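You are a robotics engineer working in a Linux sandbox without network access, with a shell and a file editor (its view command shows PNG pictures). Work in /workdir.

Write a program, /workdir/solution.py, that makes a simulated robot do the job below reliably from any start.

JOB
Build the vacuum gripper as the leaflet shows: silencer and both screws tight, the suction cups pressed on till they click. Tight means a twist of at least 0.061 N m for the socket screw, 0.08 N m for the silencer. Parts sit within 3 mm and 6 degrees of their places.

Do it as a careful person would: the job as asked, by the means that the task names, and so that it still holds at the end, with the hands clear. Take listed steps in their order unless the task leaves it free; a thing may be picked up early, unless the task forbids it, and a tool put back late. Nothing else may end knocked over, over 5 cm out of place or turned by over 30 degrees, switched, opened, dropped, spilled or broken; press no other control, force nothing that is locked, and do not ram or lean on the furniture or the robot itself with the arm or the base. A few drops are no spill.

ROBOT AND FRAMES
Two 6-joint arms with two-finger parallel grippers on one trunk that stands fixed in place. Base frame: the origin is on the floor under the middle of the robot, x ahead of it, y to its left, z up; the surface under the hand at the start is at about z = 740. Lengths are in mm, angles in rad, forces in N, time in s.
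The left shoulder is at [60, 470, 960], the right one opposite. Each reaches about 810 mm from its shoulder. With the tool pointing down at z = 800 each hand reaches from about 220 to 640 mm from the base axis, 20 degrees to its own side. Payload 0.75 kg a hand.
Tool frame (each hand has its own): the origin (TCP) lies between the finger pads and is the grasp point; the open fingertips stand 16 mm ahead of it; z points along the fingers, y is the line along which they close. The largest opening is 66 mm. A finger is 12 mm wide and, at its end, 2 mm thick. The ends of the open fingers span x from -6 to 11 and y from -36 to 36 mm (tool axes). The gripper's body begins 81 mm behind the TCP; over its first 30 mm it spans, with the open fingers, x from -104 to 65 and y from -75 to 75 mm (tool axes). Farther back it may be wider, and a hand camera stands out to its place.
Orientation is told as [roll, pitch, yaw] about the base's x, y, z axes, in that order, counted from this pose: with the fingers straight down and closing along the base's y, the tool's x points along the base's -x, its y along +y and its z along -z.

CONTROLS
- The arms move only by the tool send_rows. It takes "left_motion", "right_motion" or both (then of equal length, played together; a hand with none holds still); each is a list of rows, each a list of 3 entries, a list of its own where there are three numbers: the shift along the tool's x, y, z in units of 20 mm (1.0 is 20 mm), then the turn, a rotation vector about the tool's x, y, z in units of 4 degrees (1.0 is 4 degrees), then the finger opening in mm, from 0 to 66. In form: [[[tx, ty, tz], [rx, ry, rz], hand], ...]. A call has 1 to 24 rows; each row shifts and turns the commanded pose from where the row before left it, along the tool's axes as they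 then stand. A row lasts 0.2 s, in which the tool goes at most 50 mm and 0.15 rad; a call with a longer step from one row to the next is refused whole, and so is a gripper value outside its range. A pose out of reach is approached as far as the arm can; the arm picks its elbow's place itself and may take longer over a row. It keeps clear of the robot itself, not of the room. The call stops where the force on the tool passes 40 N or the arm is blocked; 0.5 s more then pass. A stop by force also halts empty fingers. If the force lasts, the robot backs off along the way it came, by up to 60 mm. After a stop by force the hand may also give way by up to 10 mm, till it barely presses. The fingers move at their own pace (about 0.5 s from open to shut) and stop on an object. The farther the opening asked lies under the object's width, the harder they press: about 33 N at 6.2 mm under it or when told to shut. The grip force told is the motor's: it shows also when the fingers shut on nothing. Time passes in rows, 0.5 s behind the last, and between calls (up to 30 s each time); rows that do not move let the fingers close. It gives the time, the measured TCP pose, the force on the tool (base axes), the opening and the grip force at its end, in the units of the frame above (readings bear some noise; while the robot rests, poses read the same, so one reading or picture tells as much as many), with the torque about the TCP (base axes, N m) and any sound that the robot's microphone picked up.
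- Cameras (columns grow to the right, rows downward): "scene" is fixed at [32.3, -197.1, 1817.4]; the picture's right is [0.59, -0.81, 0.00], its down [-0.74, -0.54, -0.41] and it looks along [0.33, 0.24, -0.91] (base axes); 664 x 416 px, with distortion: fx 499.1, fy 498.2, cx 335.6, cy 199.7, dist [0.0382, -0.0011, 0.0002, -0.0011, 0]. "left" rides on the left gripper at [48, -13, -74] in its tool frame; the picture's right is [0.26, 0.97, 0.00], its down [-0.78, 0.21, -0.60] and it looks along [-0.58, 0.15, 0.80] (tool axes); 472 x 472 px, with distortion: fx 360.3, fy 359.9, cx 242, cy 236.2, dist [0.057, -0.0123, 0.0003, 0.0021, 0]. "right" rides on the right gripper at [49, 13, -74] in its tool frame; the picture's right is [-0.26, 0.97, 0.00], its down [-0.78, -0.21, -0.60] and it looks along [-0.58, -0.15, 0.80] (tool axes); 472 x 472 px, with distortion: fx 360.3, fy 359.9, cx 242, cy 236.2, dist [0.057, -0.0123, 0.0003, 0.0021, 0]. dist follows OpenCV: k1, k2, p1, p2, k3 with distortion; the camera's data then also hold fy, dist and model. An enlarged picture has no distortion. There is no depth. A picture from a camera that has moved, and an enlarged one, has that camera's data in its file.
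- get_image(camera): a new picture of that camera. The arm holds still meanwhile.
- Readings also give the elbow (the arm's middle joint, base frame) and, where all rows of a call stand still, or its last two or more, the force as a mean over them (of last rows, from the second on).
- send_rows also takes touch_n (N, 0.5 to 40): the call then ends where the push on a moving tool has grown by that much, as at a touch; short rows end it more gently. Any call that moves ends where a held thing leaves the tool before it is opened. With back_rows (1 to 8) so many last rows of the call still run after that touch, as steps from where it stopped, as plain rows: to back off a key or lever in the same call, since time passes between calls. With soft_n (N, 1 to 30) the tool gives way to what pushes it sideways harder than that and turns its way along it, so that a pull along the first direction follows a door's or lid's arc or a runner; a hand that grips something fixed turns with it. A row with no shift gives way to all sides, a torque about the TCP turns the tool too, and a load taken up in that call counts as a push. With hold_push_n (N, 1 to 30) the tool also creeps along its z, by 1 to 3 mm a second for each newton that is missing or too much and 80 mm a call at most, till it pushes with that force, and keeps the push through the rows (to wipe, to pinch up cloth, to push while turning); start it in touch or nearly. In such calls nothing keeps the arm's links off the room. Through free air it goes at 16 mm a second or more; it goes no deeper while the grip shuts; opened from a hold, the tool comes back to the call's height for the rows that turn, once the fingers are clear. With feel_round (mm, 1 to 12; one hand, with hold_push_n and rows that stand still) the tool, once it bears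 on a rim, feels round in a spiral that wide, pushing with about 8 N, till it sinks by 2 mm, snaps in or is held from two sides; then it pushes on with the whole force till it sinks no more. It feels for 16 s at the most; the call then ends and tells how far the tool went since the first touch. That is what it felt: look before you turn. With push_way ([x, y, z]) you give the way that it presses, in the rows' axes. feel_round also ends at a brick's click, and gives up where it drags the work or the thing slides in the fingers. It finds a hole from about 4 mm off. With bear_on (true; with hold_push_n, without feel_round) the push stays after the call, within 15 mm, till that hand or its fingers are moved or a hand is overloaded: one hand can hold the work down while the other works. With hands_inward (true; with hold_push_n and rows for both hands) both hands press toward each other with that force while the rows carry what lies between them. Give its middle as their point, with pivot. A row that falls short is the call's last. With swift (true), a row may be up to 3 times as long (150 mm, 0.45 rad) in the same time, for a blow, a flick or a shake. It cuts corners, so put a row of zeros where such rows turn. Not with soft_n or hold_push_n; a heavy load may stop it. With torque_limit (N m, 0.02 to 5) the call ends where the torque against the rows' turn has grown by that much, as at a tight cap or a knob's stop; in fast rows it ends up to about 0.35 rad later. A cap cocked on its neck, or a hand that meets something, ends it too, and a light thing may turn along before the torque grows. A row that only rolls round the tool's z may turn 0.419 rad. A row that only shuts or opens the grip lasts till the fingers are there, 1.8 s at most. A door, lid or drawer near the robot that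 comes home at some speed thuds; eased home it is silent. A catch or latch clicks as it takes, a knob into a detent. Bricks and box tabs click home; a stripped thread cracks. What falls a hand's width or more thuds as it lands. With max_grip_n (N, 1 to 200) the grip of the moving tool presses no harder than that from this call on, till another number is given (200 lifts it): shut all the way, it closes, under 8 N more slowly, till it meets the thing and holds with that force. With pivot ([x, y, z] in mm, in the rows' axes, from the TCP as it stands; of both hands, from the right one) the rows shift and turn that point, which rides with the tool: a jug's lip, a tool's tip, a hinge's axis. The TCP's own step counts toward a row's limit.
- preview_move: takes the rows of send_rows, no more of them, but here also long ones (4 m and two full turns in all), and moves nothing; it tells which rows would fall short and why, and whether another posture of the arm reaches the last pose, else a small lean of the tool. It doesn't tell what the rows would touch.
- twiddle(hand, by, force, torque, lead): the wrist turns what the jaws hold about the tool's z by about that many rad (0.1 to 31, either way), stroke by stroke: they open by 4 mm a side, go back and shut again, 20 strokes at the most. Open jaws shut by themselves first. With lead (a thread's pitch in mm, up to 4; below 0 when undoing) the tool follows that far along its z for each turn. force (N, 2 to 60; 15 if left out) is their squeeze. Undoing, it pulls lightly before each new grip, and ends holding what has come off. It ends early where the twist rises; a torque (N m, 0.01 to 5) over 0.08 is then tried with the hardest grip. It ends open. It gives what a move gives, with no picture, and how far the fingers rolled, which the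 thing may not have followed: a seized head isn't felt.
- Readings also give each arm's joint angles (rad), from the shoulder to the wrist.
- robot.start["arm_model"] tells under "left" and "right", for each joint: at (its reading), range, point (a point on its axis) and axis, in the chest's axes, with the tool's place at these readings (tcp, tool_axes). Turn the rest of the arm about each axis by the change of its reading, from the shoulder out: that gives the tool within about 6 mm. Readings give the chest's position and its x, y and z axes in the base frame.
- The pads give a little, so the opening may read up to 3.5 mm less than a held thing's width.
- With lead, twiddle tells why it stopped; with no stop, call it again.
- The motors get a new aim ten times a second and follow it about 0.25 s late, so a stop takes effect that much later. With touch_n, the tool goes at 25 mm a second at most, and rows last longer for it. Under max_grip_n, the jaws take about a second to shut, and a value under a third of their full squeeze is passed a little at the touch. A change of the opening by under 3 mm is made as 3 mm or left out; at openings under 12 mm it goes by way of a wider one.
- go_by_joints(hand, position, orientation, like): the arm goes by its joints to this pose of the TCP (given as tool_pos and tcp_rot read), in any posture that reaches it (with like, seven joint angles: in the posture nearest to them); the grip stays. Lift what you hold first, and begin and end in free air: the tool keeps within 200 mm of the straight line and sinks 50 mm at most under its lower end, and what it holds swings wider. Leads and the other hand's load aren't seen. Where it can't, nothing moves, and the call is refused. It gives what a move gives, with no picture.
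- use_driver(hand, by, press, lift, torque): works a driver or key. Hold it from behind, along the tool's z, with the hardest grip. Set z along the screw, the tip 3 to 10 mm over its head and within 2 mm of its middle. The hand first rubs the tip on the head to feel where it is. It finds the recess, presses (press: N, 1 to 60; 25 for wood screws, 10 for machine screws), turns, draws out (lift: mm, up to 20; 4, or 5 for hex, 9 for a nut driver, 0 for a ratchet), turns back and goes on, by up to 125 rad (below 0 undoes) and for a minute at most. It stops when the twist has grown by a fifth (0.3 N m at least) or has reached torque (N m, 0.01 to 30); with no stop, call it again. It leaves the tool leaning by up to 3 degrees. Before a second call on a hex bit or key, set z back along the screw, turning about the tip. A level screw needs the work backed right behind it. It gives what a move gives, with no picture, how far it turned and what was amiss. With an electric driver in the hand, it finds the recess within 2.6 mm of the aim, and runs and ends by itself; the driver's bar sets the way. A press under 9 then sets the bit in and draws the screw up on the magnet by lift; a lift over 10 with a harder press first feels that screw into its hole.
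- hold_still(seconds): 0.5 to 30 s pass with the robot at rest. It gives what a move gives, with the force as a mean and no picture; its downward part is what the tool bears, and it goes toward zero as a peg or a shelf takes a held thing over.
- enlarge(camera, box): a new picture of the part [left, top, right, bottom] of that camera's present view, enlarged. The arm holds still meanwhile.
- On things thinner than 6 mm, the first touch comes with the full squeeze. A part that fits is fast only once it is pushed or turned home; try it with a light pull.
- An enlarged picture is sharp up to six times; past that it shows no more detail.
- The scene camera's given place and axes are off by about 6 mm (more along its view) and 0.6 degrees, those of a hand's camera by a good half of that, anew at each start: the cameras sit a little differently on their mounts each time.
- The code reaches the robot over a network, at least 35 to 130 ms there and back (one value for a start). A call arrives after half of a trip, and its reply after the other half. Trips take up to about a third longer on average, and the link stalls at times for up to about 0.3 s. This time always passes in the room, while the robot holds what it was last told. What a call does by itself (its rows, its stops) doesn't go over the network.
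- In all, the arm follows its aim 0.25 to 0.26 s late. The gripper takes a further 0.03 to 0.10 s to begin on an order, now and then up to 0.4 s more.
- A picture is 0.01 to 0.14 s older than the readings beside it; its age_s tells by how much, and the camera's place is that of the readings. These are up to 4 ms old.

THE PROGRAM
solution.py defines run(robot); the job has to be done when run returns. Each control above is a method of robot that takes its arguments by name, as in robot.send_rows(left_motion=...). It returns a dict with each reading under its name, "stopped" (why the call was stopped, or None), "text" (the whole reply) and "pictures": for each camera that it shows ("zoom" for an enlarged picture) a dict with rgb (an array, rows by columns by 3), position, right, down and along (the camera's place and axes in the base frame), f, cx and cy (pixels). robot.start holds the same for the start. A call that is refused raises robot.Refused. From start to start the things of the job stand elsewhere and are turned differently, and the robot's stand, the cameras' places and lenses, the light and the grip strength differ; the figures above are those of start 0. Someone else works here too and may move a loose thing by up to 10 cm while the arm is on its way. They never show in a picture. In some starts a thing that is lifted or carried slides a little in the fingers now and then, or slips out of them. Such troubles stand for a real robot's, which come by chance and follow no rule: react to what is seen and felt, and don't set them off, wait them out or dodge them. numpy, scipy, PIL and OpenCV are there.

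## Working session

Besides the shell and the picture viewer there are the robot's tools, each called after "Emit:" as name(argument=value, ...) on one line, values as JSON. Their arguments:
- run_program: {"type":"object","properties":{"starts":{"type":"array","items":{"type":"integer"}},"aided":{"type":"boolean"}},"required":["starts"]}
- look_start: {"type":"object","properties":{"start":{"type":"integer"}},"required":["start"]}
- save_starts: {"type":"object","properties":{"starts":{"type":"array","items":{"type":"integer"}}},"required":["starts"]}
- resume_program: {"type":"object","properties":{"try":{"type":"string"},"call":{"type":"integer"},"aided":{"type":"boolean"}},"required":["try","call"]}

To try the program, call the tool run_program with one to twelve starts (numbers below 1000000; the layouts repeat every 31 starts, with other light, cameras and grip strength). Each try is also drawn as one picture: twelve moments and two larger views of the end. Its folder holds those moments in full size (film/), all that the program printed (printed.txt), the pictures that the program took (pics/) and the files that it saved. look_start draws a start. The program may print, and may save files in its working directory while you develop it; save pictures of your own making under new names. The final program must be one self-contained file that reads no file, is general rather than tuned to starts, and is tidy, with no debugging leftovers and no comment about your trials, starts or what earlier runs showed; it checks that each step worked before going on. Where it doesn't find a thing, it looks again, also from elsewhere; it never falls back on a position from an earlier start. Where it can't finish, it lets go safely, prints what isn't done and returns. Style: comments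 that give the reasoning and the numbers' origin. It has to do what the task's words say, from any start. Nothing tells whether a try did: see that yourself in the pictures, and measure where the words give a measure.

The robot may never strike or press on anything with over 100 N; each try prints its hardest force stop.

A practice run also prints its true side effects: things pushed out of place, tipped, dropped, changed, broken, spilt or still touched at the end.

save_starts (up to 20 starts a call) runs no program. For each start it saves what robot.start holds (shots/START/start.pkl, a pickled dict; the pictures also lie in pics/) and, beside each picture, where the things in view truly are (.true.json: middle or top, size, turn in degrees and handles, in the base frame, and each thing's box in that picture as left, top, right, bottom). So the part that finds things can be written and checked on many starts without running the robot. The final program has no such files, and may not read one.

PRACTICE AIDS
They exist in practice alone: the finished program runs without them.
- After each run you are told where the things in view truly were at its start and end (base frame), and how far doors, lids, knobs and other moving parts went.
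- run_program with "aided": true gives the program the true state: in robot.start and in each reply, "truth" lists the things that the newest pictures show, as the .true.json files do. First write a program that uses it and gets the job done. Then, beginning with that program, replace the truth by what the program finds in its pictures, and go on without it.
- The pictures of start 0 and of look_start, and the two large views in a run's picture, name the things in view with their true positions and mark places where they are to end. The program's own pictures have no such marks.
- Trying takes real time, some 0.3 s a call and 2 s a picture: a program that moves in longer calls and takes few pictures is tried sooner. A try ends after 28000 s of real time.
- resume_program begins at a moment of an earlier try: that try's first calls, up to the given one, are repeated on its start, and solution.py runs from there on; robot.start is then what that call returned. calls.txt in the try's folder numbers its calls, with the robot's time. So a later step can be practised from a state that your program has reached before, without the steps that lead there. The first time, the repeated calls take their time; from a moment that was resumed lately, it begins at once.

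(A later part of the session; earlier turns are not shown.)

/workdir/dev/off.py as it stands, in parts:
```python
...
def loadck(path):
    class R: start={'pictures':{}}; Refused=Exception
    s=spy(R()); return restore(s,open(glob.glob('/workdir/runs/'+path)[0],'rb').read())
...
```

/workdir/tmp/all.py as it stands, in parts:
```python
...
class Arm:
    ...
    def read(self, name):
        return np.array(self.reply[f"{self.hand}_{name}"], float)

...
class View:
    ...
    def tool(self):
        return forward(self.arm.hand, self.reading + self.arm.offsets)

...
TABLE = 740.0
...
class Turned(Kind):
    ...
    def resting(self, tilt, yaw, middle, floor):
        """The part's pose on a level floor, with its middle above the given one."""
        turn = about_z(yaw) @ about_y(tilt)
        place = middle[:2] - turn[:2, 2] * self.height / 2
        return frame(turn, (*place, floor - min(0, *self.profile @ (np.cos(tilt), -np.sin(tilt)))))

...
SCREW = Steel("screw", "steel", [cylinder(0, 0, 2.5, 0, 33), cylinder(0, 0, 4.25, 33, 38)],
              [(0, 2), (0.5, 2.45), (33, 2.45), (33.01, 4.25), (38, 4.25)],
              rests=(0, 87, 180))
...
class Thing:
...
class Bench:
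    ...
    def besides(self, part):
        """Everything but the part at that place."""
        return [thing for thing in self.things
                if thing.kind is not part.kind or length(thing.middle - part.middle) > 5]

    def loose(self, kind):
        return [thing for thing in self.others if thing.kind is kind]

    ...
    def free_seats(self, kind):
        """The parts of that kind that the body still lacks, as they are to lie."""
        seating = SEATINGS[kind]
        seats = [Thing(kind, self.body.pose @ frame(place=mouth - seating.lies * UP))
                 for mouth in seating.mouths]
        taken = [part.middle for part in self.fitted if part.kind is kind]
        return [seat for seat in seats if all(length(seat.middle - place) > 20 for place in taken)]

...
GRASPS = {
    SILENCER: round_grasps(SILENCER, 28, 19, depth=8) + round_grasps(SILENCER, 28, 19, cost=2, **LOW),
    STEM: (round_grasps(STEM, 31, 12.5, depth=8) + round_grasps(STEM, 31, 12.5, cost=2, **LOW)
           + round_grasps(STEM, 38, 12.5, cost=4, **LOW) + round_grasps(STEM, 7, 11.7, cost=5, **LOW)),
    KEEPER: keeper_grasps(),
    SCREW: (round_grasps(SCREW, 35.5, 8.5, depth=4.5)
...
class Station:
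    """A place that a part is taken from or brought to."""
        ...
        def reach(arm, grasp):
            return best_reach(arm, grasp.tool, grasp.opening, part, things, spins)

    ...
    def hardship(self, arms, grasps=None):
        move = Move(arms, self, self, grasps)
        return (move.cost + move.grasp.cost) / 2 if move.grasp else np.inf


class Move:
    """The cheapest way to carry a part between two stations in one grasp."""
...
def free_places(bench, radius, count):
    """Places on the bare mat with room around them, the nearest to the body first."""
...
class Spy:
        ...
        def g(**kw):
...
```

```bash
cd /workdir
cat > tmp/t38.py <<'EOF'
exec(open('/workdir/dev/off.py').read())
run='033_start185'; cks=sorted(int(f.split('_')[-1][:-4]) for f in glob.glob('/workdir/runs/%s/ck_j_*'%run))
job=loadck(run+'/ck_j_%d.pkl'%cks[-2]); b=job.bench; A=job.arms
S=[Station(p,b.besides(p)) for p in b.loose(SCREW)]; G=[Station(p,b.besides(p)) for p in b.free_seats(SCREW)]
print([(s.part.middle,[s.hardship([a]) for a in A]) for s in S+G])
for s in S+G:
    for a in A: print(a.hand,[(int(round(np.degrees(np.arctan2(g.tool[0,2],-g.tool[2,2])))),round(float(s.reach(a,g)[0]+g.cost),1)) for g in GRASPS[SCREW] if np.isfinite(s.reach(a,g)[0])])
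for r,c in ((45,6),(35,12)):
  for p in free_places(b,r,c):
    R=[]
    for yaw in np.arange(0,2*np.pi,np.pi/6):
        st=Station(Thing(SCREW,SCREW.resting(np.radians(87),yaw,p,TABLE)),b.things)
        R.append((min(Move(A,s,st).cost for s in S),min(Move(A,st,g).cost for g in G)))
    R=np.array(R); print(r,p[:2],'in',np.isfinite(R[:,0])*1,'out',np.isfinite(R[:,1])*1,R.sum(1).min().round(1))
EOF
OMP_NUM_THREADS=1 python3 tmp/t38.py
```

```text
[(array([598.65, -97.08, 763.  ]), [inf, np.float64(1.9166296273909893)]), (array([ 596.71, -130.02,  763.  ]), [inf, np.float64(2.272812786319081)]), (array([548.7 , 127.07, 803.5 ]), [np.float64(1.765101469695061), inf]), (array([548.56, 175.07, 803.5 ]), [np.float64(1.4849154427200395), inf])]
left []
right [(-48, 2.1), (-40, 1.9), (-32, 2.1), (-24, 4.1), (24, 6.9), (32, 3.5), (40, 1.9), (48, 2.1), (56, 2.5), (64, 2.8), (72, 5.6), (-48, 7.0), (-40, 6.5), (-32, 6.6), (-24, 7.9), (24, 9.7), (32, 7.1), (40, 6.5), (48, 7.0), (56, 7.5), (64, 7.8)]
left []
right [(-48, 2.3), (-40, 2.3), (-32, 3.5), (32, 3.7), (40, 2.3), (48, 2.3), (56, 2.6), (64, 2.9), (72, 6.8), (-48, 7.0), (-40, 6.7), (-32, 7.5), (-24, 12.1), (24, 13.7), (32, 7.5), (40, 6.7), (48, 7.0), (56, 7.5), (64, 7.9)]
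left [(-64, 4.2), (-56, 4.0), (-48, 3.2), (-40, 2.9), (-32, 2.5), (-24, 2.2), (-16, 2.0), (-8, 2.3), (8, 2.2), (16, 1.8), (24, 2.0), (32, 2.4), (40, 2.8), (48, 3.6), (56, 4.1), (64, 4.3), (-64, 9.2), (-56, 8.7), (-48, 8.1), (-40, 7.5), (-32, 6.8), (-24, 6.4), (-16, 6.0), (-8, 6.4), (8, 6.3), (16, 5.8), (24, 6.2), (32, 6.7), (40, 7.4), (48, 8.2), (56, 8.7), (64, 9.3)]
right []
left [(-64, 5.7), (-56, 3.7), (-48, 3.5), (-40, 2.8), (-32, 2.5), (-24, 2.2), (-16, 2.0), (-8, 1.7), (0, 2.0), (8, 1.5), (16, 1.8), (24, 2.1), (32, 2.5), (40, 2.9), (48, 3.5), (56, 3.9), (64, 4.1), (-64, 9.7), (-56, 8.6), (-48, 8.1), (-40, 7.4), (-32, 6.8), (-24, 6.4), (-16, 6.0), (-8, 5.9), (0, 6.4), (8, 5.6), (16, 5.8), (24, 6.3), (32, 6.8), (40, 7.5), (48, 8.2), (56, 8.7), (64, 9.1)]
right []
45 [630.   0.] in [0 0 0 0 0 0 0 0 0 0 0 0] out [0 0 0 0 0 0 0 0 0 0 0 0] inf
45 [650. 260.] in [0 0 0 0 0 0 0 0 0 0 0 0] out [0 0 0 0 1 1 0 0 0 0 0 0] inf
45 [ 430. -260.] in [1 0 1 1 1 1 1 0 1 1 1 1] out [0 0 0 0 0 0 0 0 0 0 0 0] inf
45 [ 490. -260.] in [0 0 1 1 1 1 1 0 1 1 1 1] out [0 0 0 0 0 0 0 0 0 0 0 0] inf
45 [ 710. -140.] in [0 0 0 0 0 0 0 0 0 0 0 0] out [0 0 0 0 0 0 0 0 0 0 0 0] inf
45 [ 550. -280.] in [0 0 0 0 0 1 1 1 1 1 1 0] out [0 0 0 0 0 0 0 0 0 0 0 0] inf
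35 [490.   0.] in [0 0 0 0 0 0 0 1 0 1 0 0] out [0 0 0 0 0 1 0 0 0 0 0 0] inf
35 [410. 180.] in [0 0 0 0 0 0 0 0 1 0 0 0] out [0 1 0 1 1 0 1 1 1 1 1 0] 22.7
35 [530. -40.] in [0 0 0 0 0 0 1 1 1 1 0 0] out [0 0 0 0 0 1 0 0 0 0 0 0] inf
35 [490. 260.] in [0 0 0 0 0 0 0 0 0 0 0 0] out [0 1 1 1 1 0 1 1 0 0 0 0] inf
35 [610. -20.] in [0 0 0 0 0 0 0 0 0 0 0 0] out [0 0 0 0 0 0 0 0 0 0 0 0] inf
35 [650.  20.] in [0 0 0 0 0 0 0 0 0 0 0 0] out [0 0 0 0 0 0 0 0 0 0 0 0] inf
35 [550. 280.] in [0 0 0 0 0 0 0 0 0 0 0 0] out [0 1 1 1 1 1 1 0 0 0 0 0] inf
35 [610. 260.] in [0 0 0 0 0 0 0 0 0 0 0 0] out [0 0 0 1 1 1 0 0 0 0 0 0] inf
35 [670. 240.] in [0 0 0 0 0 0 0 0 0 0 0 0] out [0 0 0 0 1 0 0 0 0 0 0 0] inf
35 [550. 360.] in [0 0 0 0 0 0 0 0 0 0 0 0] out [0 1 1 1 1 1 1 1 1 1 1 0] inf
35 [670. 300.] in [0 0 0 0 0 0 0 0 0 0 0 0] out [0 0 0 0 1 1 1 1 0 0 0 0] inf
35 [ 530. -240.] in [0 0 0 0 1 1 1 0 1 1 1 0] out [0 0 0 0 0 0 0 0 0 0 0 0] inf
```

```bash
cd /workdir; wc -l src/*.py
```

```text
   172 src/10_base.py
   239 src/20_arm.py
   225 src/30_vision.py
   112 src/35_body.py
   215 src/40_parts.py
   258 src/45_bench.py
   100 src/50_survey.py
   308 src/60_plan.py
   330 src/70_handle.py
   138 src/75_tighten.py
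   119 src/80_job.py
  2216 total
```

```bash
cd /workdir; cat src/60_plan.py
```

```text
# ---------------------------------------------------------------------------------------------
# Choosing an arm and a grasp. The body stands at the edge of both arms' reach, so the hand often
# has to lean; some parts must be set down on the way and taken up anew.
# ---------------------------------------------------------------------------------------------

PAD_X = sum(TIP_X) / 2  # the middle of the fingers
STAND_OFF = 45.0        # how far the hand stands back from a part, and how far it lifts one
FULL_STRETCH = 597.0    # beyond this the elbow is too straight for fine moves
RELAY_COST = 4.0
# The robot's platform and shoulders, with the margin that the robot itself keeps from them.
TRUNK = Kind("trunk", None, [box(0, 0, 186, 700, 0, 833)]
             + [cylinder(*shoulder(hand)[:2], radius, 0, top) for hand in SIDE
                for radius, top in ((108, 900), (90, 1000))])


def lattice(xs, ys, zs, spacing=18):
    axes = [np.linspace(low, high, int((high - low) / spacing) + 2) for low, high in (xs, ys, zs)]
    return list(itertools.product(*axes))


@functools.lru_cache(None)
def hand_points(opening):
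    """Points all over the hand, in the tool's axes: fingers, rail, both cameras, wrist."""
    points = (lattice((-30, 18), (-75, 75), (-95, -78)) + lattice((47, 64), (-21, 21), (-91, -75))
              + [(x, y, z) for x, z in ((-34, -81), (-35, -89), (-45, -96)) for y in (-16, -5, 5, 16)]
              + lattice((-105, -55), (-24, 24), (-140, -98), 30)
              + lattice((-25, 25), (-25, 25), (-225, -115), 30))
    for up in (0, 4, 9, 15, 21, 27, 33, 39, 45, 51, 57, 63, 69, 85):
        spread = 0.4 * min(up, 69)
        xs = np.linspace(TIP_X[0] - spread, TIP_X[1] + spread, int(spread / 5) + 2)
        points += [(x, side * (opening / 2 + y), TIP - up) for x in xs for side in (1, -1)
                   for y in (SPLAY * min(up, 69), min(1 + 0.42 * up, 26))]
    return np.array(points)


def backed(tool, by=STAND_OFF):
    """The hand comes and goes halfway between along its fingers and straight down."""
    return shifted(tool, by * unit(UP - tool[:3, 2]))


class Grasp:
    """A way to hold a part: a spot of it lies between the fingers, depth behind their tips.

    The hand tilts about its closing line and leans across it. Open, it leaves room mm in all.
    """

    def __init__(self, spot, heading, tilt, width, depth=0.0, aside=0.0, room=16, cost=0.0, lean=0.0):
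        turn = tool_turn(heading, tilt) @ turn_by((lean, 0, 0))
        pad = (PAD_X + aside * np.sin(2 * tilt), 0, TIP - depth)
        slope = abs(turn[2, 1])  # of the closing line; the higher finger has to get a grip, too
        self.tool = frame(turn, spot - UP * slope * width / 2 - turn @ pad)  # in the part's axes
        self.width, self.cost = width, cost
        self.opening = round((width + room) / np.sqrt(1 - slope**2))

    def is_firm(self, arm):
        """Whether the opening is that of the part; pads and rubber give a little."""
        return 0.6 * self.width < arm.opening < self.width + 3


TILTS = np.radians(np.arange(-144, 145, 8))


def round_grasps(kind, height, width, **options):
    """Grasps of a round part at each tilt at which no collar of it is in the way."""
    pad = [(x, width / 2 + SPLAY * depth, TIP - depth) for depth in np.arange(-1, 40, 1.5)
           for x in np.linspace(TIP_X[0] - FLARE * depth - 1, TIP_X[1] + FLARE * depth + 1, 20)]
    grasps = [Grasp(UP * height, 0, tilt, width, **options) for tilt in TILTS]
    return [grasp for grasp in grasps if Thing(kind, inverse(grasp.tool)).distances(pad).min() > -0.7]


def pinches(height, width):
    """Grasps of a standing part by its very top, with barely open fingers.

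    Between the end of the reach and the body's edge there may be only two degrees of tilt to spare.
    """
    return [Grasp(UP * height, 0, tilt, width, depth=2.5, aside=3, room=7, cost=5 * abs(lean), lean=lean)
            for lean in (0, 0.15, -0.15, 0.3, -0.3, 0.45, -0.45)
            for tilt in np.linspace(-1.2, 1.2, 41 if lean else 201)]


def keeper_grasps():
    """By the spine, or less firmly by a crossbar; the fingertips stay above its underside."""
    grasps = []
    for tilt in TILTS[abs(TILTS) < 1.3]:
        z = 1.5 + 5 * abs(np.sin(tilt))
        grasps += [Grasp((12 * np.sin(tilt), 0, z), 0, tilt, 30)]
        grasps += [Grasp((x, -24 * np.sign(tilt + 0.01), z), np.pi / 2, tilt, 26, cost=2.0)
                   for x in (52, -52)]
    return [grasp for grasp in grasps if Thing(KEEPER, inverse(grasp.tool)).distances(
        hand_points(grasp.opening)).min() > 2]


# Leaning fingers reach a part that lies low on the mat with their lower corners only.
LOW = dict(depth=4, aside=-2)
GRASPS = {
    SILENCER: round_grasps(SILENCER, 28, 19, depth=8) + round_grasps(SILENCER, 28, 19, cost=2, **LOW),
    STEM: (round_grasps(STEM, 31, 12.5, depth=8) + round_grasps(STEM, 31, 12.5, cost=2, **LOW)
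           + round_grasps(STEM, 38, 12.5, cost=4, **LOW) + round_grasps(STEM, 7, 11.7, cost=5, **LOW)),
    KEEPER: keeper_grasps(),
    SCREW: (round_grasps(SCREW, 35.5, 8.5, depth=4.5)
            + round_grasps(SCREW, 35.5, 8.5, depth=1.7, aside=-2, cost=5)),
    CUP: round_grasps(CUP, 17, 30, depth=9) + round_grasps(CUP, 19, 30, cost=4, **LOW),
}
# These are too weak for fitting a part, but get it out from close behind the body.
PINCHES = {SILENCER: pinches(37, 19), STEM: pinches(40, 12.5), CUP: pinches(27, 31)}


def posture_cost(hand, tool, limit=FULL_STRETCH):
    """Grows as the arm nears its full stretch or its wrist gets straight; endless out of reach."""
    reach = stretch(hand, tool)
    if not 170 < reach < limit:
        return np.inf
    q = backward(hand, tool)
    if (q < JOINT_LOW).any() or (q > JOINT_HIGH).any():
        return np.inf
    strains = np.maximum([(reach - 545) / 35, (reach - 583) / 6, (0.65 - q[4]) / 0.25], 0)
    return strains @ strains + 0.2 * q[3]**2 + 0.04 * q[5]**2


def gaps(arm, tool, points, things):
    """The least distance of some points, in the tool's axes, from the table and from each thing."""
    # Far from the fingertips the hand's place is less sure.
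    doubt = 0.03 * np.maximum(np.linalg.norm(points, axis=1) - 30, 0)
    points = apply(tool, points)
    # The robot keeps clear of itself by its readings, which are off.
    as_read = tool @ inverse(forward(arm.hand, backward(arm.hand, tool) - arm.offsets))
    things = things + [Thing(TRUNK, as_read), Thing(TRUNK, frame(place=(-15, 0, -15)))]
    near = [thing for thing in things if thing.distances(points[::17]).min() < 70]
    return np.array([(points[:, 2] - TABLE - doubt).min()]
                    + [(thing.distances(points) - doubt).min() for thing in near])


def best_reach(arm, hold, opening, part, things, spins=32):
    """The cost and the tool's pose for the best turn, about a part's axis, of a hold on it."""
    spins = np.linspace(0, 2 * np.pi, 2 if part.kind is KEEPER else spins, endpoint=False)
    tools = [part.pose @ frame(about_z(spin)) @ hold for spin in spins]
    ways = [(posture_cost(arm.hand, tool) + 0.75 * np.arccos(min(-tool[2, 2], 1)) ** 2, tool)
            for tool in tools if abs(tool[2, 1]) < 0.15 + abs(hold[2, 1]) and tool[2, 2] < -0.25]
    best = np.inf, None
    for cost, tool in sorted(ways, key=first):
        if cost >= best[0]:
            break
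        ends = backed(tool), raised(tool, STAND_OFF)
        if things[0].distances(apply(tool, hand_points(opening))).min() < 0:
            continue  # the body; this quick test spares most of the slow ones
        if any(np.isinf(posture_cost(arm.hand, end, FULL_STRETCH + 3)) for end in ends):
            continue
        steps = [share * (inverse(tool) @ end)[:3, 3] for end in ends for share in (0.4, 1)]
        swept = np.concatenate([hand_points(opening) + step for step in [0] + steps])
        best = min(best, (cost + crowding(gaps(arm, tool, swept, things)), tool), key=first)
    return best


def crowding(clear):
    """A cost that grows as these gaps narrow."""
    if clear.min() < 0.3:
        return np.inf
    return (1.5 * np.maximum(1 - clear / 14, 0) ** 2 + np.maximum(1 - clear / 4, 0)).sum()


class Station:
    """A place that a part is taken from or brought to."""

    def __init__(self, part, things, spins=32):
        @functools.cache
        def reach(arm, grasp):
            return best_reach(arm, grasp.tool, grasp.opening, part, things, spins)

        self.part, self.reach = part, reach

    def hardship(self, arms, grasps=None):
        move = Move(arms, self, self, grasps)
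        return (move.cost + move.grasp.cost) / 2 if move.grasp else np.inf


class Move:
    """The cheapest way to carry a part between two stations in one grasp."""

    def __init__(self, arms, source, goal, grasps=None):
        self.part, self.goal, self.cost, self.grasp = source.part, goal.part, np.inf, None
        for grasp, arm in itertools.product(grasps or GRASPS[self.part.kind], arms):
            cost = grasp.cost
            for station in (source, goal):
                cost += station.reach(arm, grasp)[0] if cost < self.cost else 0
            if cost < self.cost:
                self.cost, self.arm, self.grasp = cost, arm, grasp
                self.pick, self.put = source.reach(arm, grasp)[1], goal.reach(arm, grasp)[1]

    def aim_at(self, bench, goals):
        """Choose anew among some goals, the first ones first, with the part as it now sits in the hand."""
        hold, least = inverse(self.arm.held.pose), np.inf
        for goal in goals:
            cost, put = best_reach(self.arm, hold, self.grasp.opening, goal, bench.besides(goal))
            if cost < least - 2:
                least, self.goal, self.put = cost, goal, put
        if np.isinf(least):
            raise Trouble(f"the {self.part.kind.name} sits askew in the fingers")


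def free_places(bench, radius, count):
    """Places on the bare mat with room around them, the nearest to the body first."""
    room = CELL * ndimage.distance_transform_edt(np.pad(bench.mat > 0, 1))[1:-1:10, 1:-1:10]
    places = np.c_[PLAN[::10, ::10][room > radius], np.full((room > radius).sum(), TABLE + 4)]
    places = places[np.min([thing.distances(places) for thing in bench.things], 0) > radius + 12]
    chosen = []
    for place in sorted(places, key=lambda place: length(place[:2] - bench.body.pose[:2, 3] * (0.8, 0.5))):
        if place[0] > 250 and len(chosen) < count and all(length(place - other) > 55 for other in chosen):
            chosen.append(place)
    return chosen


def standing_stops(bench, kind):
    """A part as it might be set down the right way up. A screw stands only in one of its holes."""
    if kind is SCREW:
        return [seat for seat in bench.free_seats(SCREW) if bench.besides(seat) == bench.things]
    if kind is KEEPER:
        poses = [frame(about_z(yaw), (*place[:2], TABLE))
                 for place in free_places(bench, 50, 10) for yaw in np.arange(0, np.pi, np.pi / 6)]
        way_down = np.concatenate([kind.edges[:, 0] + UP * z for z in range(0, 100, 20)])
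        return [Thing(kind, pose) for pose in poses
                if all(thing.distances(apply(pose, way_down)).min() > 12 for thing in bench.things)]
    return [Thing(kind, kind.resting(0, 0, place, TABLE)) for place in free_places(bench, 30, 10)]


def lying_stops(bench, kind):
    """A round part as it might be laid on its side, to be taken up anew from another direction."""
    tilts = [] if kind is KEEPER else kind.rests[np.sin(kind.rests) > 0.5]
    return [Thing(kind, kind.resting(tilt, yaw, place, TABLE)) for tilt in tilts
            for place in free_places(bench, 45, 6) for yaw in np.arange(0, 2 * np.pi, np.pi / 6)]


def hanging_stops(bench, arm):
    """A held part as it might be lowered just as it hangs, to fall over when it is let go."""
    points = np.r_[arm.held.points, hand_points(OPEN) + 2 * UP]
    stops = []
    for place in free_places(bench, 50, 10):
        turn = tool_turn(bearing(place - shoulder(arm.hand)), 0.3)
        tool = frame(turn, (*place[:2], TABLE - (points @ turn[2]).min()))
        stops.append(Thing(arm.held.kind, tool @ arm.held.pose))
    return stops


def best_way(arms, source, goal, stages, enough):
    """The whole cost and the first move of the best way with at most one stop from each stage."""
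    move = Move(arms, source, goal)
    best = move.cost, move
    for stage, stops in reversed(list(enumerate(stages))):
        for stop in stops:
            if best[0] < enough + RELAY_COST * (len(stages) - stage):
                break
            move = Move(arms, source, stop)
            if move.cost + RELAY_COST < best[0]:
                rest, _ = best_way(arms, stop, goal, stages[stage + 1:], enough)
                best = min(best, (move.cost + RELAY_COST + rest, move), key=first)
    return best


def freeing_move(arms, bench, kinds):
    """A move into the open for a part that the hand could hardly take once its turn has come."""
    built = []
    for kind in SEATINGS:
        built += bench.free_seats(kind)
        for part in bench.loose(kind) if kind in kinds and kind in PINCHES else []:
            things = bench.besides(part)
            if abs(part.pose[2, 2] - 1) > 0.1 or Station(part, things + built).hardship(arms) < 6.5:
                continue
            source = Station(part, things, spins=128)
            grasps = sorted(PINCHES[kind], key=lambda grasp: source.hardship(arms, [grasp]))[:8]
            stops = [Station(stop, things) for stop in standing_stops(bench, kind)]
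            moves = [(Move(arms, source, stop, grasps), stop.hardship(arms)) for stop in stops]
            cost, move = min(((move.cost + later, move) for move, later in moves if later < 4),
                             key=first, default=(np.inf, None))
            log('freeing', kind.name, part.middle, cost, move and move.grasp and move.grasp.tool[2, 1])  #DEV
            if np.isfinite(cost):
                trace_move(move, cost, [])  #DEV
                return move
    return None


def next_move(arms, bench, seats):
    """The move that brings a loose part to one of these free seats, or on its way there."""
    kind = seats[0].kind
    if not bench.loose(kind):
        raise Trouble(f"no {kind.name} is to be seen")
    # Once the stems stand in the body, they bar the way to what is behind it.
    if move := freeing_move(arms, bench, SEATINGS if len(bench.fitted) < 2 else [kind]):
        return move
    sources, goals = ([Station(part, bench.besides(part)) for part in parts]
                      for parts in (bench.loose(kind), seats))
    hardship = {station: station.hardship(arms) for station in sources + goals}
    costs = [[min(Move(arms, source, goal).cost, 20) for goal in goals] for source in sources]
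    pairs = [(sources[i], goals[j]) for i, j in zip(*linear_sum_assignment(costs))]
    # What has fallen on the body comes first, then the hardest seat, while few parts are in the way.
    pairs.sort(key=lambda pair: (pair[0].part.middle[2] < BODY_TOP, -hardship[pair[1]]))
    for source, goal in pairs:
        least = hardship[source] + hardship[goal]
        if np.isinf(least):
            continue
        is_upright = source.part.pose[2, 2] > 0.9 and kind is not SCREW
        stages = [[Station(stop, bench.besides(source.part)) for stop in stops(bench, kind)]
                  for stops in (lying_stops, standing_stops)[int(is_upright):]]
        cost, move = best_way(arms, source, goal, stages, least + 3)
        if np.isfinite(cost):
            trace_move(move, cost, seats)  #DEV
            return move
    raise Trouble(f"there is no way to bring a {kind.name} to its place")
```

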